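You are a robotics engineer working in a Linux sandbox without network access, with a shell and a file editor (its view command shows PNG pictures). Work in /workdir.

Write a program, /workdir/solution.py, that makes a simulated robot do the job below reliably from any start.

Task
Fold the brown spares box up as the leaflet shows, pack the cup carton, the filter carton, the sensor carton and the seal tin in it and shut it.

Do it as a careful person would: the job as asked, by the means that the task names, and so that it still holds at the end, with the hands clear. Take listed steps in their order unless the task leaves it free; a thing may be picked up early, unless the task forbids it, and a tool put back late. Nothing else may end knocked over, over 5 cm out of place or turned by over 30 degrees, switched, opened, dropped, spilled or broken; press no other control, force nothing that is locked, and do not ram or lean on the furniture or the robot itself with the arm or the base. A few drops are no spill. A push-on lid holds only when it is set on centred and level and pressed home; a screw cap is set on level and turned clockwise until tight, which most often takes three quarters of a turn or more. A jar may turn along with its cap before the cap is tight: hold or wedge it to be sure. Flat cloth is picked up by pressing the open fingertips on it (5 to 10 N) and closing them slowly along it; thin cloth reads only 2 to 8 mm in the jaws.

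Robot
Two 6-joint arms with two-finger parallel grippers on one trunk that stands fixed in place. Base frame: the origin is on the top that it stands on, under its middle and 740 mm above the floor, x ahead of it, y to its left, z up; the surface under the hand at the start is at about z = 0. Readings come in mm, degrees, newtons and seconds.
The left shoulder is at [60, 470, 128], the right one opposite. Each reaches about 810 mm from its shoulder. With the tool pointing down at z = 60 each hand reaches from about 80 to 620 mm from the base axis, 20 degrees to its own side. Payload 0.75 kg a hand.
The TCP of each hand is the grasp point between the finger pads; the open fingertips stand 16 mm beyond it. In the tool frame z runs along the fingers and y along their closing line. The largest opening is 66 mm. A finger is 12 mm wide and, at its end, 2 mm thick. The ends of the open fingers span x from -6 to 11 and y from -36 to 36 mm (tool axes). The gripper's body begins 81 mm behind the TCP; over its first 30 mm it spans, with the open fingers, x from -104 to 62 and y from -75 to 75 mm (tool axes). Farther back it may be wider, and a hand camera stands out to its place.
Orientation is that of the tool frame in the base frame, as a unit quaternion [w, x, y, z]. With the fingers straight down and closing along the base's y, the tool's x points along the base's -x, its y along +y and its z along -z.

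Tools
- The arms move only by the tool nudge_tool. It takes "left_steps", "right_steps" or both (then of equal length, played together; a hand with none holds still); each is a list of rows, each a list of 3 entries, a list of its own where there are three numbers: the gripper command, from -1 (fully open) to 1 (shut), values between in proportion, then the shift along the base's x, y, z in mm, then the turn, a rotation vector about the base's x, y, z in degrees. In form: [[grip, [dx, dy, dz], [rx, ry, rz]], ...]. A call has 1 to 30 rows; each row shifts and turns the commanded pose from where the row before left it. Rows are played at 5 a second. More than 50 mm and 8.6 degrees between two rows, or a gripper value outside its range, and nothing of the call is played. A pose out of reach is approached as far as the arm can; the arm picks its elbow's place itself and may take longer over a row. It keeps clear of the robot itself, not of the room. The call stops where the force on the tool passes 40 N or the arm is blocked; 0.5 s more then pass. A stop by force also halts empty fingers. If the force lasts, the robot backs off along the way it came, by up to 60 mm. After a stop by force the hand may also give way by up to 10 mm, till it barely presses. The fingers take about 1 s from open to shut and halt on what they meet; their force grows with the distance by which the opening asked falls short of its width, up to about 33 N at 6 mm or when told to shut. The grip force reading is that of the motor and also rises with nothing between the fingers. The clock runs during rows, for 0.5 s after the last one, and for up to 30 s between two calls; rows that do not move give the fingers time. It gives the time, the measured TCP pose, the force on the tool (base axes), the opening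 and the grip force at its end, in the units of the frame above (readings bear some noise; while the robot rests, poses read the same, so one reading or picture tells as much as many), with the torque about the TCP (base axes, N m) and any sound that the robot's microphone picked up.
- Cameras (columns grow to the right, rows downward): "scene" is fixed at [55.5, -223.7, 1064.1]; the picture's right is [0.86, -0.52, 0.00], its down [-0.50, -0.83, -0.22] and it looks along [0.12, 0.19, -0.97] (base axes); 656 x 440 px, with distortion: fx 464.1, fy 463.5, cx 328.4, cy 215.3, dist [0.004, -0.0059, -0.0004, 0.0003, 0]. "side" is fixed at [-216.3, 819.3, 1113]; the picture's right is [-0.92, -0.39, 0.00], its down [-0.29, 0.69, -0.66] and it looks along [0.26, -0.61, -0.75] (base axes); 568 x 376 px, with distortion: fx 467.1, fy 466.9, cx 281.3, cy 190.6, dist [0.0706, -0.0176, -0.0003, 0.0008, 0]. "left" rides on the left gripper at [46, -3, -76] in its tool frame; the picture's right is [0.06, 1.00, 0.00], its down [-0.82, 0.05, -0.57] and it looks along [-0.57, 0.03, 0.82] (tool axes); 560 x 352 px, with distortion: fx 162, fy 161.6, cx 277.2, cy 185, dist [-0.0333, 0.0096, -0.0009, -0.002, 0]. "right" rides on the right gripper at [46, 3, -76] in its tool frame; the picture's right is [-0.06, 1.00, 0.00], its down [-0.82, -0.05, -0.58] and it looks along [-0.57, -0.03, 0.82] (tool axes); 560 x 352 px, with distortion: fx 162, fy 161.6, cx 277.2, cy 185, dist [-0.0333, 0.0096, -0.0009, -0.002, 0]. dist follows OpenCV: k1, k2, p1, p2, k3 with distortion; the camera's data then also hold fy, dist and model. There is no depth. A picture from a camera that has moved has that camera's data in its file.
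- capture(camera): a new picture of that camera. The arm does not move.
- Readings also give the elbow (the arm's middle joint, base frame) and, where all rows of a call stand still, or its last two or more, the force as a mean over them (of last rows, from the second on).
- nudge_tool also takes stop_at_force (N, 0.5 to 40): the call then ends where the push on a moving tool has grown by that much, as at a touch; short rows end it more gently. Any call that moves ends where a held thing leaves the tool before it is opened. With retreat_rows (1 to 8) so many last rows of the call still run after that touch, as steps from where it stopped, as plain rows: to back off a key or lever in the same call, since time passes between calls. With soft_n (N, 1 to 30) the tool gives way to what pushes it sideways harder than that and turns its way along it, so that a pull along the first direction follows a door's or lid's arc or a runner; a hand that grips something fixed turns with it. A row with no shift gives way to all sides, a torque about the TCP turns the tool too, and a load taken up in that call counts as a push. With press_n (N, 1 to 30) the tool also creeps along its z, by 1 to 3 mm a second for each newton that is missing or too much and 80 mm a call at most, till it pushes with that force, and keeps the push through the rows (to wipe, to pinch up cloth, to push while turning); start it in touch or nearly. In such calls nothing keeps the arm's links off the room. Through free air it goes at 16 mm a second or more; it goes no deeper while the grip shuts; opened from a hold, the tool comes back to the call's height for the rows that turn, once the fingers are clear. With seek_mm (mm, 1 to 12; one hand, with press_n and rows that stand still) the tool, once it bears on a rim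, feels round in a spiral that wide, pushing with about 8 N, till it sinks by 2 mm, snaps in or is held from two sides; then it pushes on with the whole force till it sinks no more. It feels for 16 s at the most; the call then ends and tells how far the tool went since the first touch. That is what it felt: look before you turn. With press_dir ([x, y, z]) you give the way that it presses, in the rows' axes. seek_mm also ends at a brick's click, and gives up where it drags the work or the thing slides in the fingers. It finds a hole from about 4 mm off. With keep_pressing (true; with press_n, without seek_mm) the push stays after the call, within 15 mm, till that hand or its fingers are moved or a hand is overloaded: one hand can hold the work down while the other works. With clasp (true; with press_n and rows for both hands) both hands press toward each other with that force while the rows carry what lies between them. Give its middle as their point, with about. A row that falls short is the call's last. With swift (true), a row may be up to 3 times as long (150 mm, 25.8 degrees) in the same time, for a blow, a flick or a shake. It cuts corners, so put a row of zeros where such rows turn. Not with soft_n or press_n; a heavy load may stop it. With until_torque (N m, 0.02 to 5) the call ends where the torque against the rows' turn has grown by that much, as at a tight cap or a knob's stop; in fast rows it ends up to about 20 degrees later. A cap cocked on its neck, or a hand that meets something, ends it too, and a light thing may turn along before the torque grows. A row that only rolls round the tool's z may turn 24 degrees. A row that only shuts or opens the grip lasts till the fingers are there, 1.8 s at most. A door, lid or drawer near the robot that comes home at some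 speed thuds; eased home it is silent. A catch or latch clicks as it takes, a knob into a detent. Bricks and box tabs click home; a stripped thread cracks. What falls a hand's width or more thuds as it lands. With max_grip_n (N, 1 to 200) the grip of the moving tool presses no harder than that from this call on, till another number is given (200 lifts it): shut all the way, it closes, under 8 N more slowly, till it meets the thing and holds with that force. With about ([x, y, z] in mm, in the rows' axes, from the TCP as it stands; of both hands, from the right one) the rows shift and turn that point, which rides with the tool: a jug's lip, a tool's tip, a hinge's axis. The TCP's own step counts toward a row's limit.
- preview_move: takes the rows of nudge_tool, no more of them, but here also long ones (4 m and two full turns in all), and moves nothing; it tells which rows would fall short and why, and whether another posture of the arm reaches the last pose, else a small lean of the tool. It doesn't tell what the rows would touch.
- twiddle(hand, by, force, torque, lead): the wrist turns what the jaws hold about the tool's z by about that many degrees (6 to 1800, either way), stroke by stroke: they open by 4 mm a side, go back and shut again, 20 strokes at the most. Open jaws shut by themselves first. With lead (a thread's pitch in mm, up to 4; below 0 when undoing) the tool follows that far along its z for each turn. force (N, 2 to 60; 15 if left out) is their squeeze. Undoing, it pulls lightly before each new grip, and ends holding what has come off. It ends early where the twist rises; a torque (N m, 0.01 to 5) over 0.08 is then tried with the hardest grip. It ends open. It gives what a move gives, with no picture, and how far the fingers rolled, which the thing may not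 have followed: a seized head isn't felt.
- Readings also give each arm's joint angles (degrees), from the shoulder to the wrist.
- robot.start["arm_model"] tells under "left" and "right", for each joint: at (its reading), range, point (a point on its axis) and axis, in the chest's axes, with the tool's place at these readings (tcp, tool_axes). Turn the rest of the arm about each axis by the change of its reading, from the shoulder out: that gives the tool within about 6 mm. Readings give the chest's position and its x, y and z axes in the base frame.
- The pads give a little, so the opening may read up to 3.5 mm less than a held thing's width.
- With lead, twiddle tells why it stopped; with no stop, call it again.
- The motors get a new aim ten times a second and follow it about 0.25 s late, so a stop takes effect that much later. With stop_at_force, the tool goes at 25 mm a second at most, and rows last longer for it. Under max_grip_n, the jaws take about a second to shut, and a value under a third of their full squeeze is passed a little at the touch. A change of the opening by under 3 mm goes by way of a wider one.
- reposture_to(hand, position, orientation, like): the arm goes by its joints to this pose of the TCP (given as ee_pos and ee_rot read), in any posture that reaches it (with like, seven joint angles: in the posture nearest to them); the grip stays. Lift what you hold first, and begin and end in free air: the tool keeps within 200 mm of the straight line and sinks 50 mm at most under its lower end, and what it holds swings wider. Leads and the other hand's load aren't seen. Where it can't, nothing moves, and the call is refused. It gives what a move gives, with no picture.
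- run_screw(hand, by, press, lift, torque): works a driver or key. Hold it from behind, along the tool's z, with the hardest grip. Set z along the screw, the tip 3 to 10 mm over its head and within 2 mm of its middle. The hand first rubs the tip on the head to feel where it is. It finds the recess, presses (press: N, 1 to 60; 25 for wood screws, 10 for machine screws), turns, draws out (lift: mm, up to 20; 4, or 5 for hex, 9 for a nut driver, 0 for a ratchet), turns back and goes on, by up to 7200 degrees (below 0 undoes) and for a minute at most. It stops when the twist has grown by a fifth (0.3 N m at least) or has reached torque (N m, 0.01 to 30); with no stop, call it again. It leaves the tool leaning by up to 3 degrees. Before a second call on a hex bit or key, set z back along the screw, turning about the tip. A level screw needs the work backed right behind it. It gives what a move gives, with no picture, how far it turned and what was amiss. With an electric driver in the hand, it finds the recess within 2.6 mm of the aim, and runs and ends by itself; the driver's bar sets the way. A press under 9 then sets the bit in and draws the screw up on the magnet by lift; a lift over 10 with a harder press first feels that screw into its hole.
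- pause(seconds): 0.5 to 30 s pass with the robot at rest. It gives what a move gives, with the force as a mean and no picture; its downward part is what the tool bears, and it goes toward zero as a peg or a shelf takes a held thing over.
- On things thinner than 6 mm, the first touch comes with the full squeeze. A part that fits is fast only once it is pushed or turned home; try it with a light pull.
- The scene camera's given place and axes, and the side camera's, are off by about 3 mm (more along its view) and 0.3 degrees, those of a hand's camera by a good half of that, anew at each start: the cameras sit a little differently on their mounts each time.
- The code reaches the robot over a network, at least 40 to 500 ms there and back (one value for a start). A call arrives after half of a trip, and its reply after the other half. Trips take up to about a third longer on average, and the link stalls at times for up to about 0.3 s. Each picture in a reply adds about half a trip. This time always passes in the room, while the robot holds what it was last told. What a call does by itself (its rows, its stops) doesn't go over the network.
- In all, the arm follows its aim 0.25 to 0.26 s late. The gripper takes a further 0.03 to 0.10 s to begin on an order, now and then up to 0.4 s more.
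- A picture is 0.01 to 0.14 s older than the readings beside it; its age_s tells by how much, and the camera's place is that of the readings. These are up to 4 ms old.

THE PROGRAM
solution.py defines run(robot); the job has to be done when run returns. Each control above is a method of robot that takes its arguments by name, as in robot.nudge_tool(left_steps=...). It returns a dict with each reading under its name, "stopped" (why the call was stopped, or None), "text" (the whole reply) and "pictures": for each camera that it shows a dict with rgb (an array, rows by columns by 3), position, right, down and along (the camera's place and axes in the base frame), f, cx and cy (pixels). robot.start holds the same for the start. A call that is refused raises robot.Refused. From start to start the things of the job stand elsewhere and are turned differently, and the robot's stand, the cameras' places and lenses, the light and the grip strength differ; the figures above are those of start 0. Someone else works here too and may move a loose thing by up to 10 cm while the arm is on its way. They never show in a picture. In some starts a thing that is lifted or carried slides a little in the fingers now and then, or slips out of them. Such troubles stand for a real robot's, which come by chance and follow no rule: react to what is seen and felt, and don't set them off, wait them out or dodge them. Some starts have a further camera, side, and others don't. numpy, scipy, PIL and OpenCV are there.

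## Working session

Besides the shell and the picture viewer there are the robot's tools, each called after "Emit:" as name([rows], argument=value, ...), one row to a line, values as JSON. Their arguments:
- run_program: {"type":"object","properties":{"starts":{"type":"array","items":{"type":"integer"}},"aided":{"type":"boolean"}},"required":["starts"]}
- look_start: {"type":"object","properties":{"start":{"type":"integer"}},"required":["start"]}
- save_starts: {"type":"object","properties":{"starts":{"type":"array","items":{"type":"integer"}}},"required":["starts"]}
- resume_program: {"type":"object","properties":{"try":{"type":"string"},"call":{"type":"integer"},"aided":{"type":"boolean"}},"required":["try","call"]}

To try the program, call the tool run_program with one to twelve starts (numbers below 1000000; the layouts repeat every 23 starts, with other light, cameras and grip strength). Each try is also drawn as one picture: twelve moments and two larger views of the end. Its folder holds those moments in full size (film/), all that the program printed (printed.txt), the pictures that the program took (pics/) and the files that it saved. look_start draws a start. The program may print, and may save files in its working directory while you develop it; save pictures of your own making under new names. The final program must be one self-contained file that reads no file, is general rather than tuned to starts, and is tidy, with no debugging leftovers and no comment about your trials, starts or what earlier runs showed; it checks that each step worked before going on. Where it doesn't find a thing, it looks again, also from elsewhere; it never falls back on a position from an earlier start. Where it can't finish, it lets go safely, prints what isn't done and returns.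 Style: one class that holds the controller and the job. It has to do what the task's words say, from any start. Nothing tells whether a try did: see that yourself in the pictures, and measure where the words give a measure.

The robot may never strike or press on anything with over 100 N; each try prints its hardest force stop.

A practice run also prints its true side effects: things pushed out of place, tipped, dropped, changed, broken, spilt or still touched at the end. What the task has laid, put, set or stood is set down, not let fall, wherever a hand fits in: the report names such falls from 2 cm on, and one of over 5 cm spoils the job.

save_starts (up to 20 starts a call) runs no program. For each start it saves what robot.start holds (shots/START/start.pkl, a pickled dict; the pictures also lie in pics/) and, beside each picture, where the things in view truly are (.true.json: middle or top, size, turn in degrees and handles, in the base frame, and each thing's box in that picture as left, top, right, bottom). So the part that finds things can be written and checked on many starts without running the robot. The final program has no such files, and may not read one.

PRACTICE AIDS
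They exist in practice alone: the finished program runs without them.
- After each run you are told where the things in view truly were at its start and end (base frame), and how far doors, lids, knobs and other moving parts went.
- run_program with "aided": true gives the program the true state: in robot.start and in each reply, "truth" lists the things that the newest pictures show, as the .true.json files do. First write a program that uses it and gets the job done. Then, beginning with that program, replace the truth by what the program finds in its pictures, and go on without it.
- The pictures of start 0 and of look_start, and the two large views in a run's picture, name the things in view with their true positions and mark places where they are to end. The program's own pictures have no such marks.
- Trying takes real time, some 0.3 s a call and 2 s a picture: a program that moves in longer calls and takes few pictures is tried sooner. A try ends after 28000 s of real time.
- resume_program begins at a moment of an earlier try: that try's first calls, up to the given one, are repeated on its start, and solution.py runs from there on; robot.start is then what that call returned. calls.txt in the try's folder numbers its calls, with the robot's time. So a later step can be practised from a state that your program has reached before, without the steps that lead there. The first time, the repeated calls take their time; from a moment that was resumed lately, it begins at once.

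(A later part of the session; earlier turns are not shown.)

```bash
cd /workdir && cat src/e_fold.py src/f_lid.py
```

```text
    # ------------------------------------------------------------------ folding

    def angle(self, name):
        return float(self.state[SLOT[name][0]])

    def assume(self, angles):
        for name, angle in angles.items():
            self.state[SLOT[name]] = angle

    def shaped(self, angles):
        """The state with the creases at these angles."""
        state = self.state.copy()
        for crease, angle in angles.items():
            state[SLOT[crease]] = angle
        return state

    def carried(self, name, stop, angles):
        """A stop given on the flat blank, taken along by a panel when the creases stand at these angles."""
        shift, rotation = self.frames(self.shaped(angles), local=True)[name]
        return stop._replace(point=shift + rotation @ stop.point, rotation=rotation @ stop.rotation,
                             push=rotation @ stop.push)

    def insist(self, hand, stop, most=16.0):
        """Leads the command on until the fingertip has got to a stop against the card's spring."""
        lead = np.zeros(3)
        for _ in range(3):
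            short = stop.point - self.fingertip(hand, stop.finger)
            if np.linalg.norm(short) > 1.5:
                lead += 0.9 * short
                lead *= min(1.0, most / np.linalg.norm(lead))
                self.move(hand, [stop._replace(point=stop.point + lead)], 4.0)

    def enter_slit(self, inner):
        """Feels for the slit beside a back ear with the inner finger, stepping it out by the jaws alone. Gives the stop at which it sank in."""
        s, opening, card = np.sign(inner.point[0]), inner.opening, CARD + 1.0
        places = np.arange(95.0, 104.0, 0.2)
        odds = np.exp(-np.square((places - 99.4) / 2.2))
        for count in range(10):
            above = inner._replace(point=np.array([inner.point[0] + s * (inner.opening - opening) / 2, inner.point[1], card + 6.0]), opening=opening)
            self.move("left", [above] * 3 + [above._replace(point=above.point - [0.0, 0.0, 7.0], push=(0.0, 0.0, -7.0))], 3.0)
            tip = self.fingertip("left", inner.finger)
            self.log("  peck", tip, round(card, 1), self.width["left"])
            if count and tip[2] < card - 1.3:
                return inner._replace(point=np.array([*tip[:2], card - CARD - 1.0]), opening=opening, push=(0.0, 0.0, -6.0))
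            card = card if count else tip[2]
            self.move("left", [above], 3.0)
            odds *= 1.0 - 0.95 * np.exp(-np.square((places - s * tip[0]) / 0.9))
            opening = np.clip(opening + 2.0 * (s * tip[0] - places[odds.argmax()]), 46.0, OPENING)
        raise Trouble("the finger did not find the slit beside the ear")

    def start_side(self, sign):
        """Pinches a side's back ear across its width and rolls the side up with it."""
        name, s = "side" + sign, float(sign + "1")

        def plan(closing):
            inner = Stop(np.array([94.0 * s, 95.0, 12.0]), lean(-5 * s, 0, [closing, 0, 0]), -closing * s, OPENING)
            held = Stop(np.array([121.2 * s, 95.0, -0.5]), lean(0, 0, [closing, 0, 0]), 0, 30.0)
            loose = Stop(np.array([124.0 * s, 95.0, 2.0]), held.rotation, 0, 52.0)
            return ([inner._replace(point=inner.point + [0.0, 0.0, 35.0]), inner]
                    + [self.carried(name, held, {name: angle}) for angle in (10, 20, 30, 40, 48, 55)]
                    + [self.carried(name, loose._replace(point=loose.point + [0, 0, z]), {name: 55}) for z in (0, 8, 30)])

        stops = self.prepare("left", plan, [(1,), (-1,)], [(-20.0 * s, -20.0), (0.0, -40.0), (0.0, -60.0)])
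        self.move("left", stops[1:2], free=True)
        down = self.enter_slit(stops[1])
        level = down._replace(rotation=turn([0, (5.0 + 0.8 * np.sin(2.0 * self.tries)) * s, 0]) @ down.rotation, opening=46.0)
        pinch = level._replace(point=down.point + [22.0 * s, 0.0, 0.4], finger=0, opening=30.0)
        self.move("left", [down._replace(opening=down.opening / 2 + 24.0), down._replace(opening=48.0), level] + [pinch] * 5, 3.0, max_grip_n=25)
        self.check_grip("left", "ear", 42.3)
        self.move("left", stops[2:8], 5.0)
        self.wait(3)
        self.move("left", stops[8:], max_grip_n=200)
        self.assume({name: 27.0})
        self.look("left", doubtful=[name])
        if self.angle(name) < 14.0:
            raise Trouble("the side did not come up")

    def fold_side(self, sign):
        """Pushes a side far over the floor and holds it there, so that it springs back to upright."""
        name, s = "side" + sign, float(sign + "1")

        def plan(closing, v):
            def pushing(angle, lift=0.0):
                edge = self.carried(name, Stop(np.array([(144.7 if angle < 82 else 134.7) * s, v, 0.0]), np.eye(3), 0, 0), {name: angle}).point
                below = min(10.0, edge[2] - 2.0) * (angle < 82) * np.array([0.14 * s, 0.0, 1.0])
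                return Stop(edge - below + [0.0, 0.0, lift], lean(8 * s, 10, [closing, 0, 0]), closing * s,
                            np.interp(angle, [30, 90], [OPENING, 24.0]))
            first = pushing(np.clip(self.angle(name), 20.0, 75.0))
            first = first._replace(point=first.point + [6.0 * s, 0.0, 0.0])
            return ([first._replace(point=first.point + [0.0, 0.0, 45.0]), first]
                    + [pushing(angle) for angle in (45, 60, 75, 90, 105, 120, 133, 145) if angle > self.angle(name)]
                    + [pushing(angle) for angle in (125, 105, 85, 72)] + [pushing(72, 40.0)])

        if self.angle(name) < 14.0:
            self.start_side(sign)
        stops = self.prepare("left", plan, list(product((1, -1), (25.0, 45.0))), [(-20.0 * s, -20.0), (0.0, -40.0), (0.0, -60.0)])
        self.move("left", stops[1:2], 15.0, True)
        self.move("left", stops[2:-5], 5.0)
        self.insist("left", stops[-6])
        self.wait(6)
        self.move("left", stops[-5:], 10.0)
        self.assume({name: 85.0, "front ear" + sign: -8.0, "back ear" + sign: -8.0})
        self.loosen(**{f"{end} ear{sign}": [5.0] for end in ("front", "back")})
        self.look("left", doubtful=[name])
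        if self.angle(name) < 76.0:
            raise Trouble("the side does not stay up")

    def twist(self, hand, name, stops, rest):
        """Pinches a panel at the third stop, takes it round to the tenth, holds it there and lets it spring back."""
        self.move(hand, stops[1:2], 15.0, True)
        self.move(hand, stops[2:3] * 4)
        self.check_grip(hand, name.strip("+-"))
        self.move(hand, stops[3:10], 9.0)
        self.wait(6)
        self.check_grip(hand, name.strip("+-"))
        self.move(hand, stops[10:], 12.0)
        self.assume({name: rest})
        self.loosen(**{name: [4.0]})

    def fold_ear(self, end, sign):
        """Pinches an ear of an upright side from above and twists it well past square."""
        name, side = f"{end} ear{sign}", "side" + sign
        s, t = float(sign + "1"), 1.0 if end == "back" else -1.0
        hand = "left" if end == "back" else "right"

        def plan(ahead, closing, tilt):
            def at(angle, opening, out=0.0):
                rotation = aim([-s, -tilt * t, 0.0], np.array([0, 0, closing]))
                stop = Stop(np.array([(121.0 + out) * s, (100.5 - 10.0 * tilt) * t, 1.5]), rotation, 0, opening)
                return self.carried(name, stop, {name: angle, side: 88.0})
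            now = self.angle(name)
            return ([at(now, 30.0 + ahead / 3, out)._replace(rotation=at(now + ahead, 0.0).rotation) for out in (50.0, 0.0)]
                    + [at(angle, 0.0) for angle in np.linspace(now + ahead, 138, 8)]
                    + [at(110, 0.0), at(82, 0.0), at(82, 18.0), at(82, 18.0, 50.0)])

        spots = [(u * s, -v * t) for u in (-55.0, 0.0) for v in (20.0, 55.0)] + [(0.0, -100.0 * t), (0.0, -150.0 * t)]
        self.twist(hand, name, self.prepare(hand, plan, list(product((0.0, 24.0, 36.0), (1, -1), (0.0, 0.2))), spots), 79.0)

    @staticmethod
    def tipped(stop, pivot, angle):
        """A stop turned about a line across the box that lies on the table at this y."""
        rotation, pivot = turn([angle, 0.0, 0.0]), np.array([0.0, pivot, 0.0])
        return stop._replace(point=pivot + rotation @ (stop.point - pivot), rotation=rotation @ stop.rotation)

    def tip_box(self, hand, pivot, angle):
        """Pinches a side and tips the box by it. Setting it down again leaves the hand holding it on the table."""
        def plan(closing):
            pinch = Stop(np.array([96.5, 16.0, 25.0]), lean(0, -29 * SIGN[hand], [closing, 0, 0]), 0, 0.0)
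            above = pinch._replace(point=pinch.point - 55.0 * pinch.rotation[:, 2], opening=30.0)
            return [above, pinch._replace(opening=30.0), pinch, self.tipped(pinch, pivot, angle)]

        stops = self.prepare(hand, plan, [(SIGN[hand],)])
        self.move(hand, stops[1:2], 15.0, True)
        self.move(hand, stops[2:3] * 4)
        self.check_grip(hand, "side")
        self.way_down[hand] = [stops[2], stops[2]._replace(push=(0.0, 0.0, -18.0))]
        self.move(hand, stops[3:], 8.0)
        self.check_grip(hand, "side")

    def front_plan(self, closing, u=50.0):
        """One finger lifts the front from below and rolls the inner wall over; the other then backs the front wall."""
        def at(front, over, reach, tilt, opening=None, push=(0.0, 0.0, 0.0), gap=0.0):
            inner = max(min(over / 2, 12.0), over - 96.0)
            angles = {"front": front, "rim": over - inner, "inner": inner}
            tip = self.carried("inner", Stop(np.array([u, -126.7 - reach, 0.0]), np.eye(3), 0, 0.0), angles).point
            if opening is None:
                opening = (tip[1] + 73.0 + gap) / np.cos(np.radians(tilt))
            return Stop(tip, lean(0, -tilt, [0, closing, 0]), closing, opening, push)

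        under = Stop(np.array([u, -150.0, 7.0]), lean(0, -38, [0, closing, 0]), closing, 0.0)
        rising = [at(front, 22, 45.3, 38, 0.0) for front in (22, 32, 42)]
        return ([under._replace(point=under.point + [0.0, -45.0, 40.0]), under._replace(point=under.point + [0.0, -15.0, 8.0]), under]
                + [stop._replace(point=stop.point + [0.0, 10.0, -24.0]) for stop in rising]
                + [at(55, 16, 24, 38, 0.0), at(70, 16, 31, 38, 20.0), at(84, 18, 36, 38, 50.0), at(89, 50, 37, 38, 64.0, (0, 2, -2)),
                   at(90, 85, 37, 36, None, (0, 3, -6)), at(90, 108, 37, 24, None, (0, 3, -8)),
                   at(89, 125, 37, 14, None, (0, -3, -9), 5.0), at(89, 142, 37, 6, None, (0, -6, -7), 4.0),
                   at(89, 155, 37, 0, None, (0, -6, -3), 2.0)])

    def fold_front(self):
        """Tips the blank up to get a finger under the front, then folds the front wall over the ears."""
        if self.clicks:
            return
        self.withdraw("left")
        stops = self.prepare("right", self.front_plan)
        self.tip_box("left", 292.0, -9.0)
        self.move("right", stops[1:3], 10.0, True)
        self.set_down("left")
        self.move("right", stops[3:6], 6.0)
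        self.assume({name: max(self.angle(name), angle) for name, angle in (("front", 42.0), ("rim", 11.0), ("inner", 10.0), ("side+", 89.0))})
        self.look("right", doubtful=["front"])
        if self.angle("front") < 25.0:
            raise Trouble("the finger did not get under the front")
        self.assume({"front": 52.0, "rim": 46.0, "inner": 38.0})
        for stop in stops[6:]:
            self.move("right", [stop], 6.0)
        self.relax("right")
        self.release("left", 20.0)
        self.withdraw("left")
        self.lock_front(stops[0].finger)
        self.assume({"front": 89.5, "rim": 82.0, "inner": 97.0, "side-": 89.0, "front ear+": 90.0, "front ear-": 90.0})
        self.move("right", [self.here("right", OPENING)._replace(point=self.fingertip("right") + [0.0, -25.0, 25.0])], 15.0, True)
        self.loosen(box=[6.0, 6.0, 3.0])
        self.look("right")

    def lock_front(self, closing):
        """Squeezes the foot of the inner wall to the front wall, so that its tabs slide to their slots, then strokes and presses them in."""
        def at(opening, height, push=0.0, tilt=0.0):
            point = np.array([u, outer + max(opening, 9.0) / 2, height])
            return Stop(point, lean(0, tilt, [0, closing, 0]), 0, opening, (0.0, 0.0, push))

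        u, outer, _ = self.fingertip("right", -closing)
        self.move("right", [at(self.grip["right"], 7.0, -6.0)], 3.0)
        self.move("right", [at(opening, 7.0) for opening in np.arange(24.0, -1.0, -4.0).repeat(2)] + [at(0.0, 7.0)] * 3)
        for _ in range(3):
            if self.width["right"] > 10.5:
                self.move("right", [at(0.0, 9.0, 3.0, -12.0), at(0.0, 7.0)], 3.0)
        self.check_grip("right", "folded front wall", 8.0)
        outer = self.fingertip("right", -closing)[1]
        for height, squeeze in ((7.0, 11), (24.0, 11), (16.0, 15), (24.0, 19)):
            if not self.clicks:
                if height > 7.0:
                    self.move("right", [self.here("right", 15.0)] * 2 + [at(15.0, height)], 6.0)
                self.move("right", [at(0.0, height)] * 5, max_grip_n=squeeze)
                self.move("right", [at(0.0, height - 3.5, -11.0)] * 2, 2.0)
        loose = self.here("right", 18.0)
        self.move("right", [loose] * 3 + [loose._replace(point=at(4.0, 62.0).point)] + [at(4.0, 62.0)] * 2, 8.0, max_grip_n=200)
        self.move("right", [at(4.0, 51.0)] + [at(4.0, 50.5, -10.0)] * 2 + [at(4.0, 62.0)], 3.0)
        if not self.clicks:
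            raise Trouble("the tabs of the inner wall did not click")

    # ------------------------------------------------------------------ the lid

    def raise_back(self):
        """Tips the box forward to get at the flap, then pulls the back wall up by it."""
        def plan(closing):
            def at(back, lid, flap, opening=0.0, away=0.0, pull=0.0):
                rotation = aim([0.0, -1.0, 0.0], np.array([0, 0, closing]))
                stop = Stop(np.array([50.0, 266.0 + away, 1.5]), rotation, 0, opening, (0.0, pull, 0.0))
                return self.carried("flap", stop, {"back": back, "lid": lid, "flap": flap})
            first = [self.tipped(at(self.angle("back") - 1.0, self.angle("lid") - 1.0, self.angle("flap") + 22.0, opening, away), -72.0, 15.0)
                     for opening, away in ((OPENING, 60.0), (OPENING, 0.0), (0.0, 0.0))]
            return (first + [at(12, 14, 12)] + [at(*angles, pull=5.0) for angles in ((19, 22, 6), (30, 28, 6), (45, 30, 6), (62, 30, 0), (78, 30, -8))]
                    + [at(60, 24, 4), at(44, 16, 0), at(44, 16, 0, 40.0), at(44, 16, 0, 40.0, 60.0)])

        if self.angle("back") > 24.0:
            return
        for sign in "+-" if self.tries % 2 else "":
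            self.fold_ear("back", sign)
        self.withdraw("right")
        stops = self.prepare("left", plan)
        self.tip_box("right", -72.0, 15.0)
        self.move("left", stops[1:2], 10.0, True)
        self.move("left", stops[2:3] * 4)
        self.check_grip("left", "flap")
        self.set_down("right")
        self.move("left", stops[3:9], 8.0)
        self.wait(6)
        self.check_grip("left", "flap")
        self.move("left", stops[9:], 12.0)
        self.assume({"back": 37.0, "lid": 14.0})
        self.release("right")
        self.look("left", doubtful=["back", "lid", "flap"])
        if self.angle("back") < 24.0:
            raise Trouble("the back wall does not stay up")

    def behind_lid(self, closing, across, back, lid, away=0.0):
        """The upper finger bears on the lid; as the lid comes down, the lower one comes to lie on the back wall."""
        lever = max(np.interp(lid, [30.0, 66.0], [38.0, 58.0]), (60.0 - 48.0 * np.sin(np.radians(back))) / np.sin(np.radians(np.clip(back + lid, 30.0, 90.0))))
        tip = self.carried("lid", Stop(np.array([0.0, 119.5 + lever, -1.0]), np.eye(3), 0, 0.0), {"back": back, "lid": lid}).point
        rise, run = tip[2] - 40.0, 72.0 - tip[1]
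        tilt = min(np.interp(back + lid, [60.0, 110.0], [54.0, 45.0]), np.degrees(np.arctan2(rise, run)))
        opening = np.clip(rise / np.sin(np.radians(tilt)), 56.0, 64.0)
        return Stop(tip + [0.0, away, 0.0], lean(across, tilt, [0, -closing, 0]), closing, opening)

    def back_plan(self, closing, across):
        """Pushes the back wall up against the ears."""
        back, lid = self.angle("back"), self.angle("lid")
        return ([self.behind_lid(closing, across, back, lid, away) for away in (50.0, 10.0)]
                + [self.behind_lid(closing, across, angle, lid) for angle in np.linspace(back, 92.0, 5)])

    def square_back(self):
        stops = self.prepare("left", self.back_plan, LEANS, list(product((-30.0, 0.0, 30.0), (-20.0, -42.0))),
                             [{"back": 90.0, "lid": self.angle("lid") + 8.0}])
        self.move("left", stops[1:], 8.0)
        self.wait(6)
        self.move("left", stops[-2::-1], 12.0)
        self.assume({"back": 44.0})
        self.look("left", doubtful=["back", "lid"])
        if self.angle("back") < 30.0:
            raise Trouble("the back wall does not stay up")

    def fold_wing(self, sign):
        """Twists a wing past square by its top corner, then presses it nearly flat on the lid between the fingers."""
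        name, s = "wing" + sign, float(sign + "1")
        spots = [(u, v) for u in (-30.0, 0.0, 30.0) for v in (0.0, 25.0)]

        def twisting(closing, tilt):
            rotation = aim([-s * np.sin(np.radians(tilt)), -np.cos(np.radians(tilt)), 0.0], np.array([0, 0, closing]))

            def at(angle, opening, back=0.0):
                return self.carried(name, Stop(np.array([116.0 * s, 213.0, 1.5]) - back * rotation[:, 2], rotation, 0, opening), {name: angle})
            now = self.angle(name)
            return ([at(now, 45.0, 55.0), at(now, 45.0), at(now, 0.0)] + [at(angle, 0.0) for angle in np.linspace(now, 143, 8)[1:]]
                    + [at(110, 0.0), at(82, 0.0), at(82, 22.0), at(82, 22.0, 50.0)])

        def pressing(closing, tilt):
            def at(angle, extra=0.0, back=0.0):
                half = np.radians(90.0 - angle / 2)
                inward, across = np.array([-s * np.cos(half), 0.0, np.sin(half)]), np.array([s * np.sin(half), 0.0, np.cos(half)])
                rotation = aim(np.sin(np.radians(tilt)) * inward - [0.0, np.cos(np.radians(tilt)), 0.0], closing * across)
                reach = 30.0 - 6.0 * np.cos(np.radians(tilt)) * np.cos(half)
                point = np.array([92.0 * s, 208.0, 1.5]) + inward * (27.0 * np.cos(half) - 4.0) - back * rotation[:, 2]
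                return self.carried("lid", Stop(point, rotation, 0, min(2 * reach * np.sin(half) + 3.0 + extra, OPENING)), {})
            now = self.angle(name)
            return ([at(now, 16.0, 48.0), at(now, 16.0)] + [at(angle) for angle in np.linspace(now, 168, 8)]
                    + [at(130, 4.0), at(100, 14.0), at(100, 14.0, 46.0)])

        if self.angle(name) < 74.0:
            self.twist("left", name, self.prepare("left", twisting, list(product((1, -1), (28, 36, 45))), spots), 83.0)
        stops = self.prepare("left", pressing, list(product((1, -1), (33, 42))), spots)
        self.move("left", stops[1:2], 15.0, True)
        self.move("left", stops[2:10], 7.0)
        self.wait(7)
        self.move("left", stops[10:], 12.0)
        self.assume({name: 95.0})
        self.look("left", doubtful=[name])
        if self.angle(name) < 89.0:
            raise Trouble("a wing does not stay square")

    def fold_flap(self):
        """Twists the flap a little past square. It keeps enough spring to hold the shut lid."""
        def plan(closing, tilt):
            rotation = aim([np.sin(np.radians(tilt)), -np.cos(np.radians(tilt)), 0.0], np.array([0, 0, closing]))

            def at(angle, opening, away=0.0):
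                give = np.interp(angle, [60.0, 105.0], [0.0, 5.0])
                stop = Stop(np.array([40.0, 268.0, 1.5]) - away * rotation[:, 2], rotation, 0, opening)
                return self.carried("flap", stop, {"flap": angle, "back": self.angle("back") - give, "lid": self.angle("lid") - give})
            now = self.angle("flap")
            return ([at(now, 50.0, 48.0), at(now, 50.0), at(now, 0.0)] + [at(angle, 0.0) for angle in np.linspace(now, 110, 8)[1:]]
                    + [at(85, 0.0), at(62, 0.0), at(62, 24.0), at(62, 24.0, 42.0)])

        spots = list(product((0.0,) if self.packed else (-30.0, 0.0, 30.0), (-20.0, 10.0)))
        self.twist("left", "flap", self.prepare("left", plan, list(product((1, -1), (40, 25, -25, -40))), spots), 61.0)
        self.look("left", doubtful=["flap"])
        if self.angle("flap") < 48.0:
            raise Trouble("the flap does not stay bent")

    def on_flap(self, closing, across, lid, flap, away=0.0):
        """The shut fingers on the outer face of the flap."""
        tip = self.carried("flap", Stop(np.array([0.0, 280.0, -1.0]), np.eye(3), 0, 0.0), {"back": 89.0, "lid": lid, "flap": flap}).point
        rotation = lean(across, -45, [0, closing, 0])
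        return Stop(tip - away * rotation[:, 2], rotation, 0, 0.0)

    def lid_felt(self, closing):
        """The lid's angle on the upright back wall, from where the left hand's upper finger bears on it."""
        _, y, z = self.fingertip("left", closing) - [0.0, 71.0, 49.5]
        return np.degrees(np.arctan2(z, y)) - 88.0

    def shut(self):
        """Pushes the lid most of the way down against a backstop, tucks the flap in and presses the lid home."""
        def backstop(closing, across):
            stop = Stop(np.array([0.0, -75.5, 28.0]), lean(across, -42, [closing, 0, 0]), 0, 50.0)
            return [stop._replace(point=stop.point + shift) for shift in ([0.0, -45.0, 38.0], [0.0, -10.0, 0.0], 0.0)]

        def lowering(*option):
            return self.back_plan(*option) + [self.behind_lid(*option, 91.0, lid) for lid in (25, 40, 50, 70, 89)
                                              if lid > min(self.angle("lid"), 49.0)]

        def tucking(*option):
            lid, flap = self.angle("back") + self.angle("lid") - 90.0, self.angle("flap")
            return ([self.on_flap(*option, lid, flap, away) for away in (45.0, 5.0)]
                    + [self.on_flap(*option, lid, angle) for angle in np.linspace(flap + 5.0, 123.0, 6)]
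                    + [self.on_flap(*option, angle, 123.0) for angle in np.linspace(lid, 79.0, 6)[1:]]
                    + [self.on_flap(*option, 79.0, 123.0, away) for away in (14.0, 45.0)])

        if self.angle("flap") < 48.0:
            self.fold_flap()
        self.withdraw("left")
        brace = self.prepare("right", backstop, LEANS)
        self.move("right", brace[1:], 8.0, True)
        option = self.approach("left", lowering, LEANS)
        self.move("left", lowering(*option)[1:-2], 7.0)
        asked = 50.0 + np.clip(61.0 - 2.0 * self.tries - self.lid_felt(option[0]), 0.0, 16.0)
        self.move("left", [self.behind_lid(*option, 91.0, asked)], 4.0)
        self.move("right", brace[1::-1], 12.0, True)
        self.assume({"back": 90.5, "lid": self.lid_felt(option[0]), "back ear+": 90.0, "back ear-": 90.0})
        self.loosen(lid=[3.0])
        tuck = self.prepare("right", tucking, LEANS)
        lid = self.angle("back") + self.angle("lid") - 90.5
        if lid > 71.0:
            raise Trouble("the lid came down too far for the flap")
        self.move("right", tuck[1:2], 8.0, True)
        self.move("right", tuck[2:8], 3.0)
        for angle, stop in zip(np.linspace(asked, 81.0 - np.clip(lid - asked, 0.0, 8.0), 6)[1:], tuck[8:13]):
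            self.move_both(self.behind_lid(*option, 91.0, angle), stop, 3.0)
        self.move("left", [self.behind_lid(*option, 91.0, 85.0 - np.clip(lid - asked, 0.0, 4.0))], 3.0)
        self.move("right", tuck[13:], 4.0)
        self.press_home(self.behind_lid(*option, 91.0, 89.0), tuck[-1])

    def press_home(self, left, right):
        """Pushes the tucked lid down with the left hand, looks at it, and presses its front edge home with the right hand."""
        self.move("left", [left], 3.0)
        self.wait(4)
        self.move("left", [left._replace(point=left.point + shift, opening=OPENING) for shift in ([0.0, 3.0, 10.0], [0.0, 25.0, 70.0])], 6.0)
        self.assume({"back": 88.5, "lid": 92.0, "flap": 88.0})
        self.look("left", "right", doubtful=["lid", "flap"])
        if self.angle("back") + self.angle("lid") < 168.0 or self.angle("flap") < 65.0:
            raise Trouble("the lid is not shut")
        above, home = (right._replace(point=np.array([0.0, -42.0, height])) for height in (80.0, 50.0))
        self.move("right", [above], 12.0, True)
        self.move("right", [home, home._replace(push=(0.0, 0.0, -8.0))], 4.0)
        self.wait(4)
        height = self.fingertip("right")[2]
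        self.move("right", [above], 6.0)
        if height > 62.0:
            raise Trouble("the lid does not go home")
```

```bash
cd /workdir && cat src/c_zfind.py src/d_room.py src/d_zseat.py
```

```text
    # ------------------------------------------------------------------ finding things

    def locate(self, views, evidence, solids, near, reach, yaws, grain, allowed=None):
        """Where on the table, within reach of a point, solids cover most evidence: (share of a full match, x, y, yaw).

        Solids are (weight, corners) and are painted one over the other as the cameras would see them."""
        def shadows(eye, yaw):
            for weight, corners in solids:
                points = corners @ about(2, np.radians(yaw)).T + [*near, 0.0]
                yield weight, eye[:2] + (points - eye)[:, :2] * eye[2] / np.maximum(eye[2] - points[:, 2:], 0.3 * eye[2]) - near

        scores, full = 0.0, 0.0
        for view, image in zip(views, evidence):
            camera = self.camera(view)
            half = int(max(np.abs(shadow).max() for yaw in yaws for _, shadow in shadows(camera[0], yaw)) / grain) + 2
            axis = grain * np.arange(-half - int(reach / grain), half + int(reach / grain) + 1)
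            ground = np.stack(np.meshgrid(near[0] + axis, near[1] + axis, [0.0]), -1)[:, :, 0]
            plan = self.sample(image, self.project(view, camera, ground), 0.0).astype(np.float32)
            stamps = np.zeros((len(yaws), 2 * half + 1, 2 * half + 1), np.float32)
            for stamp, yaw in zip(stamps, yaws):
                for weight, shadow in shadows(camera[0], yaw):
                    cv2.fillConvexPoly(stamp, cv2.convexHull(np.int32(16 * (shadow / grain + half))), weight, shift=4)
            scores = scores + np.array([cv2.matchTemplate(plan, stamp, cv2.TM_CCORR) for stamp in stamps])
            full = full + np.abs(stamps).sum((1, 2))[:, None, None]
        places = ground[half:-half, half:-half, :2]
        scores = np.where(allowed(places) if allowed else True, scores / np.sqrt(full * full.max()), -1.0)
        turned, row, column = np.unravel_index(scores.argmax(), scores.shape)
        return (float(scores.max()), *places[row, column], yaws[turned])

    def find_box(self, views):
        """Looks for the box, in the shape that it is thought to have, all over the table."""
        panels = [shift + np.array([[*corner, z] for corner in self.outline(name) for z in (0.0, CARD)]) @ rotation.T
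                  for name, (shift, rotation) in self.frames(local=True).items()]
        ring = np.array([[-14.0, -14.0, 0.0], [14.0, -14.0, 0.0], [14.0, 14.0, 0.0], [-14.0, 14.0, 0.0]])
        solids = [(-1.0, (panel[:, None] + ring).reshape(-1, 3)) for panel in panels] + [(1.0, panel) for panel in panels]
        evidence = [view["card"] for view in views]
        _, x, y, yaw = self.locate(views, evidence, solids, np.array([180.0, 0.0]), 260.0, np.arange(-180, 180, 5), 5.0)
        share, *pose = self.locate(views, evidence, solids, np.array([x, y]), 30.0, yaw + np.arange(-6, 7), 2.0)
        return share, np.array(pose)

    def find_leaflet(self, view):
        """Finds the foot of the leaflet, a white board with brown figures that faces the blank and leans back by 30 degrees."""
        def board(half, low, high):
            return np.array([[x, y, 0.0] for x in (-half, half) for y in (low, high)]) @ turn([60, 0, 0]).T

        front = np.array([[x, y, 0.0] for x in (-235.0, 235.0) for y in (-25.0, 0.0)])
        solids = [(-1.0, np.vstack([front, board(235.0, 0.0, 150.0)])), (1.0, board(210.0, 0.0, 150.0)), (0.3, board(190.0, 20.0, 150.0))]
        figures = cv2.erode(np.uint8(view["card"] > 0), np.ones((5, 5)))
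        near_figure = np.clip(2.0 - cv2.distanceTransform(1 - figures, cv2.DIST_L2, 3) / (0.07 * view["focus"][0]), 0.0, 1.0)
        white = np.minimum(np.maximum((view["red"] + 0.01) / 0.02, -1.0), near_figure)
        evidence = [(view["light"] > 110.0) * np.where(view["brown"] > 0.14, -0.3, white)]
        blank, yaws = self.state[SLOT["box"]][:2], np.arange(-180, 180, 5)
        _, x, y, yaw = self.locate([view], evidence, solids, blank, 360.0, yaws, 6.0,
                                   lambda places: np.array([unit(places - blank) @ turn([0, 0, yaw])[:2, 1] > 0.6 for yaw in yaws]))
        share, x, y, yaw = self.locate([view], evidence, solids, np.array([x, y]), 50.0, yaw + np.arange(-6, 7), 2.5)
        self.log("leaflet", round(share, 2), x, y, yaw)
        if share > 0.15:
            self.leaflet = (np.array([x, y, 0.0]), turn([0, 0, yaw]) @ turn([60, 0, 0]))

    @staticmethod
    def colour_of(name, view):
        """For each pixel how much it looks like a spare, from -1 to 1. Glare makes any of them pale."""
        light, red, green = view["light"], view["red"], view["green"]
        tests = {"cup carton": [(-red - green - np.interp(light, [90.0, 150.0], [0.45, 0.1])) / 0.06, (light - 25.0) / 10.0],
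                 "seal tin": [(-red - 0.16) / 0.06, (green + 0.05) / 0.05, (light - 25.0) / 10.0],
                 "sensor carton": [(green - 1.5 * red - 0.05) / 0.04, (green - np.interp(light, [130.0, 200.0], [0.35, 0.14])) / 0.06, (red + 0.03) / 0.03],
                 "filter carton": [(light - 100.0) / 25.0, (red + 0.07) / 0.02, (red - green + 0.085) / 0.03, (0.09 - green) / 0.04]}
        unlike_table = np.max([(light - 205.0) / 10.0, (0.03 - green) / 0.02, (red + 0.005) / 0.015], 0)
        pale = np.min([(light - 115.0) / 20.0, (0.12 - red - 0.3 * green) / 0.03, unlike_table], 0)
        return np.maximum(np.clip(np.min(tests[name], 0), -1.0, 1.0), np.clip(pale, -1.0, 0.3))

    @staticmethod
    def footprint(name, margin=0.0):
        """Outline of a spare about its own middle."""
        half = np.array(SPARES[name][:2]) / 2 + margin
        if name == "seal tin":
            return half * [[np.cos(angle), np.sin(angle)] for angle in np.radians(range(0, 360, 20))]
        return half * [[-1, -1], [1, -1], [1, 1], [-1, 1]]

    def lies(self, name):
        """Outline of a spare where it was last seen, in the box frame."""
        (origin, yaw), (middle, angle) = self.box_pose(), self.spares[name]
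        return (self.footprint(name) @ turn([0, 0, angle])[:2, :2].T + middle - origin[:2]) @ yaw[:2, :2]

    def find_spare(self, name, view, near, reach, least):
        """Looks for a spare near a point, apart from the others and the leaflet. Notes it if it has this share of a full match."""
        def allowed(places):
            gaps = [np.linalg.norm(places - middle, axis=2) for other, (middle, _) in self.spares.items() if other != name]
            gaps.append(self.off_leaflet(places.reshape(-1, 2) @ np.eye(2, 3)).reshape(places.shape[:2]))
            return np.min(gaps, 0) > 25.0

        views, evidence, top = [view], [self.colour_of(name, view)], TRAY + SPARES[name][2]
        solids = [(weight, np.array([[*corner, z] for corner in self.footprint(name, margin) for z in (bottom, top)]))
                  for weight, margin, bottom in ((-1.0, 8.0, TRAY), (0.2, 0.0, TRAY), (1.0, 0.0, top))]
        _, x, y, yaw = self.locate(views, evidence, solids, near, reach, [0] if name == "seal tin" else np.arange(0, 180, 15), 3.0, allowed)
        for _ in range(2):
            share, x, y, yaw = self.locate(views, evidence, solids, np.array([x, y]), 14.0,
                                           [0] if name == "seal tin" else yaw + np.arange(-12, 13, 2), 1.0, allowed)
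        self.log("  look for", name, view["name"], round(share, 2), round(x), round(y))
        if share > least:
            self.spares[name] = (np.array([x, y]), yaw)
        return share > least

    # ------------------------------------------------------------------ room to move

    def balls(self, hand, q, opening):
        """Middles and radii of balls that enclose a hand and its arm, the fingers' first."""
        position, rotation = self.tool(hand, q)
        shoulder, elbow, wrist = self.chain(hand, q)[2][1:4]
        own = self.hand_balls(opening)
        crank = shoulder + about(2, SIGN[hand] * q[0]) @ about(1, q[1]) @ [0.0, 0.0, 300.0]
        links = np.vstack([np.linspace(wrist, elbow, 7)[1:], np.linspace(crank, shoulder, 5)[:-1]])
        return np.vstack([position + own[:, :3] @ rotation.T, links]), np.concatenate([own[:, 3], np.full(len(links), 36.0)])

    @staticmethod
    def apart(one, other):
        """Least distance between the balls of the two arms, less what the robot itself keeps between them."""
        return (cdist(one[0], other[0]) - one[1][:, None] - other[1]).min() - 8.0

    def off_card(self, balls, frames):
        """Least distance of balls from these panels of the box."""
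        least = np.inf
        for name, (shift, rotation) in frames.items():
            local, corners = (balls[0] - shift) @ rotation, self.outline(name)
            sides = np.roll(corners, -1, 0) - corners
            beside = ((local[:, None, :2] - corners) * unit(sides[:, ::-1] * [1, -1])).sum(2).max(1)
            above = np.abs(local[:, 2] - CARD / 2) - CARD / 2
            least = min(least, (np.hypot(np.maximum(beside, 0.0), np.maximum(above, 0.0)) - balls[1]).min())
        return least

    def off_leaflet(self, points):
        """How far each of these points is from the leaflet."""
        if self.leaflet is None:
            return np.full(len(points), np.inf)
        local = (points - self.leaflet[0]) @ self.leaflet[1]
        return np.linalg.norm(local - np.clip(local, [-210.0, 0.0, -200.0], [210.0, 305.0, 0.0]), axis=1)

    def off_room(self, balls):
        """Least distance of an arm's balls from the wall, the camera's pole, the leaflet and, but for the fingers, the table and the spares."""
        middles, radii = balls
        pole = np.hypot(middles[:, 0], middles[:, 1])
        gaps = [590.0 + middles[:, 1], pole - 22.0, self.off_leaflet(middles),
                np.hypot(np.maximum(pole - 48.0, 0.0), np.maximum(middles[:, 2] - 35.0, 0.0))]
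        below = [middles[:, 2]] + [np.hypot(np.maximum(np.linalg.norm(middles[:, :2] - middle, axis=1) - 32.0, 0.0),
                                            np.maximum(middles[:, 2] - 26.0, 0.0)) for middle, _ in self.spares.values()]
        return min((np.min(gaps, 0) - radii).min(), (np.min(below, 0) - radii)[2 * len(FINGER):].min())

    def posture(self, hand, stop, anyway=False, near=UPRIGHT):
        """Joint readings for a stop; where it is out of reach None, unless they are wanted anyway."""
        position, rotation = self.place(*stop[:4])
        q = self.solve(hand, position, rotation, near)
        return q if anyway or self.within_reach(q) and np.linalg.norm(self.tool(hand, q)[0] - position) < 0.5 else None

    def swept(self, hand, stops):
        """The arm's balls at each of these stops and the room that it keeps; none where they cannot be reached one from the other."""
        swept, room, q = [], np.inf, None
        for stop in stops:
            before, q = q, self.posture(hand, stop, near=UPRIGHT if q is None else q)
            if q is None or before is not None and np.abs(q - before).max() > 2.5:
                return [], -np.inf
            swept.append(self.balls(hand, q, stop.opening))
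            room = min(room, self.off_room(swept[-1]), 2.0 * np.degrees(ENDS[5, 1] - np.abs(q[[3, 5]]).max()))
        return swept, room

    def travel(self, hand, q, opening=None):
        """Takes an arm to these joint readings by the shortest of a few ways that is clear of everything."""
        opening = self.grip[hand] if opening is None else opening
        other, frames = self.balls(OTHER[hand], self.joints[OTHER[hand]], self.width[OTHER[hand]]), self.frames()

        def room(posture):
            balls = self.balls(hand, posture, opening)
            return min(self.apart(balls, other), self.off_room(balls), self.off_card(balls, frames), balls[0][:, 2].min())

        def moved(posture, back, shift):
            position, rotation = self.chain(hand, posture)[:2]
            return self.inverse(hand, position - back * rotation[:, 2] + shift, rotation, posture)

        start, chance = self.goal[hand], np.random.default_rng(0)
        ways = [[]] + [[moved(start, a, [0, 0, b]), moved(q, c, [0, 0, d])] for a, b, c, d in (
            (0, 40, 0, 40), (0, 0, 80, 0), (80, 0, 0, 0), (0, 90, 0, 0), (0, 0, 0, 90), (60, 0, 80, 0), (0, 90, 0, 90), (0, 150, 0, 150))]
        for count in range(150):
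            ends = [moved(end, chance.uniform(0, 120), chance.uniform([-70, -70, 0], [70, 70, 120])) for end in (start, q)]
            middle = np.append(REST[:3], ends[count % 2][3:]) + chance.normal(0.0, 0.15, 6)
            ways.append([ends[0], middle, ends[1]] if count % 3 == 2 else ends)
        wanted, best = min(18.0, room(start) - 1.0, room(q) - 1.0), (-np.inf, None)
        ends_clear = self.within_reach(start) and self.within_reach(q)
        for way in filter(lambda way: all(map(self.within_reach, way)), ways):
            legs, least = list(zip([start] + way, way + [q])), np.inf
            for posture in chance.permutation([a + (b - a) * share for a, b in legs for share in
                                               np.linspace(0.0, 1.0, int(np.abs(b - a) @ [22, 22, 22, 8, 8, 5]) + 2)]):
                least = min(least, room(posture) if posture[2] < 2.2 or self.within_reach(posture) or not ends_clear else -20.0)
                if least <= best[0]:
                    break
            best = max(best, (least, legs), key=lambda entry: entry[0])
            if least >= wanted:
                break
        if best[0] < min(room(start) - 1.0, -3.0):
            raise Trouble(f"no clear way for the {self.real(hand)} arm")
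        self.pushing[hand] = np.zeros(3)
        self.play({hand: [(posture, opening, np.zeros(3)) for a, b in best[1] for posture in self.swing(hand, a, b)]}, True)

    # ------------------------------------------------------------------ holding the box down

    def let_go(self, hand):
        """Takes a hand off the card that it holds down."""
        if hand in self.holding:
            stop = self.holding.pop(hand)
            stop = stop._replace(point=self.fingertip(hand))
            self.move(hand, [stop, stop._replace(point=stop.point + [0.0, 0.0, 8.0])], 4.0)
            self.move(hand, [stop._replace(point=stop.point + [0.0, 0.0, 8.0] - 55.0 * stop.rotation[:, 2])], 25.0, True)

    def set_down(self, hand):
        """Puts back on the table what a hand has lifted, if it still has hold of it."""
        stops = self.way_down.pop(hand, None)
        if stops and self.gripping(hand):
            self.move(hand, stops, 6.0)

    def gripping(self, hand):
        return self.width[hand] > self.grip[hand] + 0.6

    def release(self, hand, opening=30.0):
        """Opens the fingers where they are and draws them back."""
        self.relax(hand)
        stop = self.here(hand, opening)
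        self.move(hand, [stop, stop], max_grip_n=200)
        self.move(hand, [stop._replace(point=stop.point - 55.0 * stop.rotation[:, 2])], 20.0, True)

    def withdraw(self, hand, waist=52.0):
        self.let_go(hand)
        self.travel(hand, np.array([np.radians(waist), *REST[1:5], np.clip(self.goal[hand][5], -1.6, 1.6)]))

    def off_shapes(self, balls, shapes):
        """Least distance of an arm, but for its fingertips, from the walls of the box in each of these shapes."""
        keep = np.arange(len(balls[1])) % len(FINGER) + np.arange(len(balls[1])) // (2 * len(FINGER)) * 9 > 0
        walls = [{name: frame for name, frame in self.frames(self.shaped(shape)).items() if frame[1][2, 2] < 0.99} for shape in shapes]
        return min(self.off_card((balls[0][keep], balls[1][keep]), frames) for frames in walls)

    def homeward(self, hand, spot, tilt, swing, roll):
        """Orientation of a tool over a spot whose body leans toward the arm's foot, or by the swing to one side of it."""
        origin, yaw = self.box_pose()
        home = yaw.T @ ([60.0, -470.0 * SIGN[hand], 0.0] - origin)
        bearing = np.degrees(np.arctan2(home[1] - spot[1], home[0] - spot[0]))
        return turn([0, 0, bearing + swing]) @ turn([0, tilt, 0]) @ turn([0, 0, roll - swing]) @ turn([180, 0, 0])

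    def holds(self, hand, spots, shapes):
        """Ways in which a hand can press on one of these spots with its shut fingers: (stop, balls, room)."""
        found, flat = [], {name: frame for name, frame in self.frames(local=True).items() if frame[1][2, 2] > 0.99}
        spots = [spot for spot in spots if self.off_card((np.array([[*spot, CARD]]), np.zeros(1)), flat) < 3.0]
        for spot, tilt, swing, roll in product(spots, (15, 25, 35), (0, -40, 40), (0, -45, 45, -90, 90, -135, 135)):
            stop = Stop(np.array([*spot, CARD + 0.1 * tilt]), self.homeward(hand, spot, tilt, swing, roll), 0, 0.0)
            swept, room = self.swept(hand, [stop._replace(point=stop.point - 60.0 * stop.rotation[:, 2]), stop])
            if swept:
                found.append((stop, swept[1], min(room, self.off_shapes(swept[0], [{}]), self.off_shapes(swept[1], shapes))))
        return found

    def choose(self, hand, plans, spots, shapes):
        """The key of the first plan with ample room, else of that with the most, and the other hand's hold for it if it needs a new one."""
        helper, options = OTHER[hand], []
        for key, plan in plans.items():
            swept, room = self.swept(hand, plan)
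            if swept:
                room = min(room, 3.0 * self.off_card(swept[0], self.frames()))
                options.append((key, tuple(map(np.concatenate, zip(*swept))), room))

        def best(holds):
            return max(((min(room, hold_room, self.apart(balls, hold_balls), 20.0) - 2.0 * np.log1p(rank), key, stop)
                        for rank, (key, balls, room) in enumerate(options) for stop, hold_balls, hold_room in holds),
                       key=lambda entry: entry[0], default=(-np.inf, None, None))

        room, key, stop = best([(None, self.balls(helper, self.joints[helper], self.width[helper]), np.inf)])
        if spots and not (helper in self.holding and room > 8.0 and cdist([self.fingertip(helper)[:2]], spots).min() < 12.0):
            room, key, stop = best(self.holds(helper, spots, shapes))
        self.log("choose", hand, np.round(room), key, stop and stop.point[:2])
        if room < -5.0:
            raise Trouble(f"the {self.real(hand)} hand has no room for its work")
        return key, stop

    def hold(self, hand, stop, force=22.0):
        """Presses the card down with the shut fingers and stays there."""
        self.let_go(hand)
        self.travel(hand, self.posture(hand, stop._replace(point=stop.point - 60.0 * stop.rotation[:, 2]), True), 0.0)
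        self.move(hand, [stop._replace(point=stop.point + [0.0, 0.0, 8.0])], 20.0)
        self.move(hand, [stop, stop._replace(push=(0.0, 0.0, -force))], 4.0)
        self.holding[hand] = stop

    def approach(self, hand, plan, options=((1,), (-1,)), spots=(), shapes=({},)):
        """Picks among a plan's options, has the other hand hold the card down at one of the spots, goes to
        the plan's start and looks from there. Gives the option."""
        if spots:
            self.make_room(hand, [plan(*option) for option in options])
        option, hold = self.choose(hand, {option: plan(*option) for option in options}, spots, shapes)
        if hold:
            self.withdraw(hand)
            self.hold(OTHER[hand], hold)
        self.let_go(hand)
        first = plan(*option)[0]
        self.travel(hand, self.posture(hand, first, True), first.opening)
        if self.look(hand) > 25.0:
            raise Trouble("the box has moved")
        return option

    def prepare(self, hand, plan, *choices):
        """Approaches a plan and gives its stops for what was seen from there."""
        return plan(*self.approach(hand, plan, *choices))

    def check_grip(self, hand, what, width=CARD):
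        """Makes sure that the jaws hold something of this width."""
        if not max(width - 4.5, 0.6) < self.width[hand] < width + 4.0:
            raise Trouble(f"the {self.real(hand)} hand does not hold the {what}")

    # ------------------------------------------------------------------ getting ready

    def begin(self):
        """Finds out which way the blank lies, and takes over the arms where they stand."""
        pictures = self.robot.start["pictures"]
        share, pose = self.find_box([self.view_of(name, pictures[name]) for name in self.fixed])
        self.mirrored = bool(np.cos(np.radians(pose[2])) < 0.0)
        self.read(self.robot.start)
        views = [self.view_of(name, pictures[name]) for name in self.fixed]
        self.assume({"box": self.find_box(views)[1]})
        self.find_leaflet(views[0])
        for hand in HANDS:
            self.reposture(hand, self.joints[hand] - np.radians([0.0, 2.0, 0.0, 0.0, 0.0, 0.0]))
        self.park()
        views = [self.capture(name) for name in self.fixed]
        share, pose = self.find_box(views)
        if share < 0.4 or abs(pose[2]) > 90.0:
            raise Trouble("the flat blank is not to be seen")
        self.assume({"box": pose})
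        self.fit(views)
        self.find_leaflet(views[0])
        self.survey(views)

    def park(self):
        """Swings both arms aside, the one that is farther in first."""
        for hand in sorted(HANDS, key=lambda hand: -self.goal[hand][0]):
            self.withdraw(hand, 20.0)

    def survey(self, views, names=SPARES, least=0.66):
        """Looks for spares all over the table, in one picture after the other."""
        for name in names:
            any(self.find_spare(name, view, np.array([170.0, -170.0]), 320.0, least) for view in views)

    def calibrate(self, hand):
        """Looks at the blank from a few postures, to learn where the hand truly is for its readings."""
        views = []
        for u, tilt, roll in ((0.0, 25, 75), (50.0, 8, 0), (20.0, 20, -75), (20.0, 30, 20)):
            spot = (u, 20.0 - 80.0 * SIGN[hand])
            stop = Stop(np.array([*spot, 125.0]), self.homeward(hand, spot, tilt, 0, roll), 0, OPENING)
            if len(views) < 3 and self.swept(hand, [stop])[1] > 25.0:
                self.travel(hand, self.posture(hand, stop), OPENING)
                views.append(self.capture(hand))
                self.see_fingers(views[-1])
        self.withdraw(hand, 20.0)
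        if not views or self.look() > 10.0:
            raise Trouble("the blank could not be looked at from near by")
        kept = (self.state, self.cover)
        self.fit(views, (30, 22, 15, 10, 6, 4, 3, 2))
        if self.mismatch(views) > 0.04 + 0.02 * self.tries:
            self.state, self.cover = kept
            raise Trouble(f"the {self.real(hand)} hand's pictures do not suit the blank")

    def gaps(self, corners, pose):
        """How far these corners of the box would stay, at a pose, from the pole, the tray and the leaflet."""
        points = corners @ about(2, np.radians(pose[2])).T + [*pose[:2], 0.0]
        gaps = [np.hypot(points[:, 0], points[:, 1]).min() - 50.0]
        gaps += [np.linalg.norm(points[:, :2] - middle, axis=1).min() - 55.0
                 for name, (middle, _) in self.spares.items() if name not in self.packed and not self.in_box(name)]
        return np.array(gaps + [self.off_leaflet(points).min()])

    def seat(self, stage):
        """The pose near the best one for a stage of the work that leaves room to the things around."""
        best, yaws = SEATS[stage]
        corners = np.array([[*corner, 0.0] for name in PANELS for corner in self.outline(name)])
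        if self.clicks:
            corners = corners[(corners[:, 1] > 69.0) | (np.abs(corners[:, :2]) < [97.0, 72.0]).all(1)]

        def cost(pose):
            return 6.0 * np.square(np.maximum(18.0 - self.gaps(corners, pose), 0.0)).sum() + self.offset(pose, np.array(best)) ** 2

        return min(map(np.array, product(np.arange(175.0, 221.0, 5.0), best[1] + np.arange(-15.0, 21.0, 5.0), yaws)), key=cost)

    def make_room(self, hand, plans):
        """Where all of these plans are cramped, brings the box to the nearest pose that gives one of them room."""
        start, best = self.state[SLOT["box"]].copy(), (0.0, None)
        corners = self.placed(self.frames(local=True))[0]

        def room(pose):
            self.assume({"box": pose})
            return max(self.swept(hand, plan)[1] for plan in plans)

        if room(start) > 4.0:
            return
        shifts = product(range(-24, 25, 12), range(-30, 31, 15), range(-15, 26, 5))
        for pose in sorted((start + shift for shift in shifts), key=lambda pose: self.offset(pose, start)):
            if best[0] < 16.0 and pose[0] < 222.0 and self.gaps(corners, pose).min() > 6.0 and room(pose - [0, 0, 2.5]) > best[0]:
                best = max(best, (min(room(pose - [0, 0, 2.5]), room(pose + [0, 0, 2.5])), pose), key=lambda entry: entry[0])
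        self.assume({"box": start})
        self.log("make_room", start, best)
        if best[1] is not None:
            self.bring_box(best[1], 6.0)

    def slide_blank(self, target):
        """Presses on the blank with both hands and slides it to a pose."""
        start, ways = self.state[SLOT["box"]].copy(), []
        for hand, spots in (("left", product((60.0, 0.0), (220.0, 160.0, 100.0, 50.0))), ("right", product((40.0,), (-150.0, -95.0, -45.0, 0.0)))):
            holds = self.holds(hand, spots, [{}])
            self.assume({"box": target})
            ends = [self.swept(hand, [stop, stop._replace(point=stop.point - 60.0 * stop.rotation[:, 2])])[1] for stop, _, _ in holds]
            self.assume({"box": start})
            ways.append([(stop, balls, min(room, end)) for (stop, balls, room), end in zip(holds, ends) if min(room, end) > 0.0])
        room, *stops = max(((min(left[2], right[2], self.apart(left[1], right[1]), 15.0) + 0.01 * (left[0].point[1] - right[0].point[1]),
                             left[0], right[0]) for left, right in product(*ways)), key=lambda entry: entry[0], default=(-np.inf,))
        self.log("slide", np.round(room), [stop.point for stop in stops])
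        if room < 0.0:
            return
        for hand, stop in zip(HANDS, stops):
            self.hold(hand, stop, 17.0)
        for pose in np.linspace(start, target, int(self.offset(start, target) / 25.0) + 2)[1:]:
            before = [self.place(*stop[:4])[0] for stop in stops]
            self.assume({"box": pose})
            ways = [self.box_pose()[1].T @ unit(self.place(*stop[:4])[0] - old) for stop, old in zip(stops, before)]
            self.move_both(*[stop._replace(push=5.0 * way - [0.0, 0.0, 17.0]) for stop, way in zip(stops, ways)], 6.0)
        for hand in HANDS:
            self.let_go(hand)

    def draw_box(self, target):
        """Pinches the front wall and draws the box to a pose."""
        def plan(closing):
            pinch = Stop(np.array([0.0, -68.2, 28.0]), lean(0, 0, [0, closing, 0]), 0, 0.0)
            return [pinch._replace(point=pinch.point + [0.0, 0.0, 50.0], opening=34.0), pinch._replace(opening=34.0), pinch]

        self.withdraw("left")
        stops = self.prepare("right", plan)
        self.move("right", stops[1:2], 15.0, True)
        self.move("right", stops[2:] * 4)
        self.check_grip("right", "front wall", 10.0)
        self.assume({"box": target})
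        self.move("right", stops[2:], 9.0)
        self.release("right", 34.0)

    def bring_box(self, target, tolerance):
        """Brings the box to a pose, unless it is as near to it as the tolerance."""
        for limit in (tolerance, min(tolerance + 4.0, 11.0), 14.0):
            if self.offset(self.state[SLOT["box"]], target) < limit:
                return
            (self.draw_box if self.clicks else self.slide_blank)(target)
            self.loosen(box=[8.0, 8.0, 4.0])
            self.look("right")
        if self.offset(self.state[SLOT["box"]], target) > 25.0:
            raise Trouble("the box does not slide into place")
```

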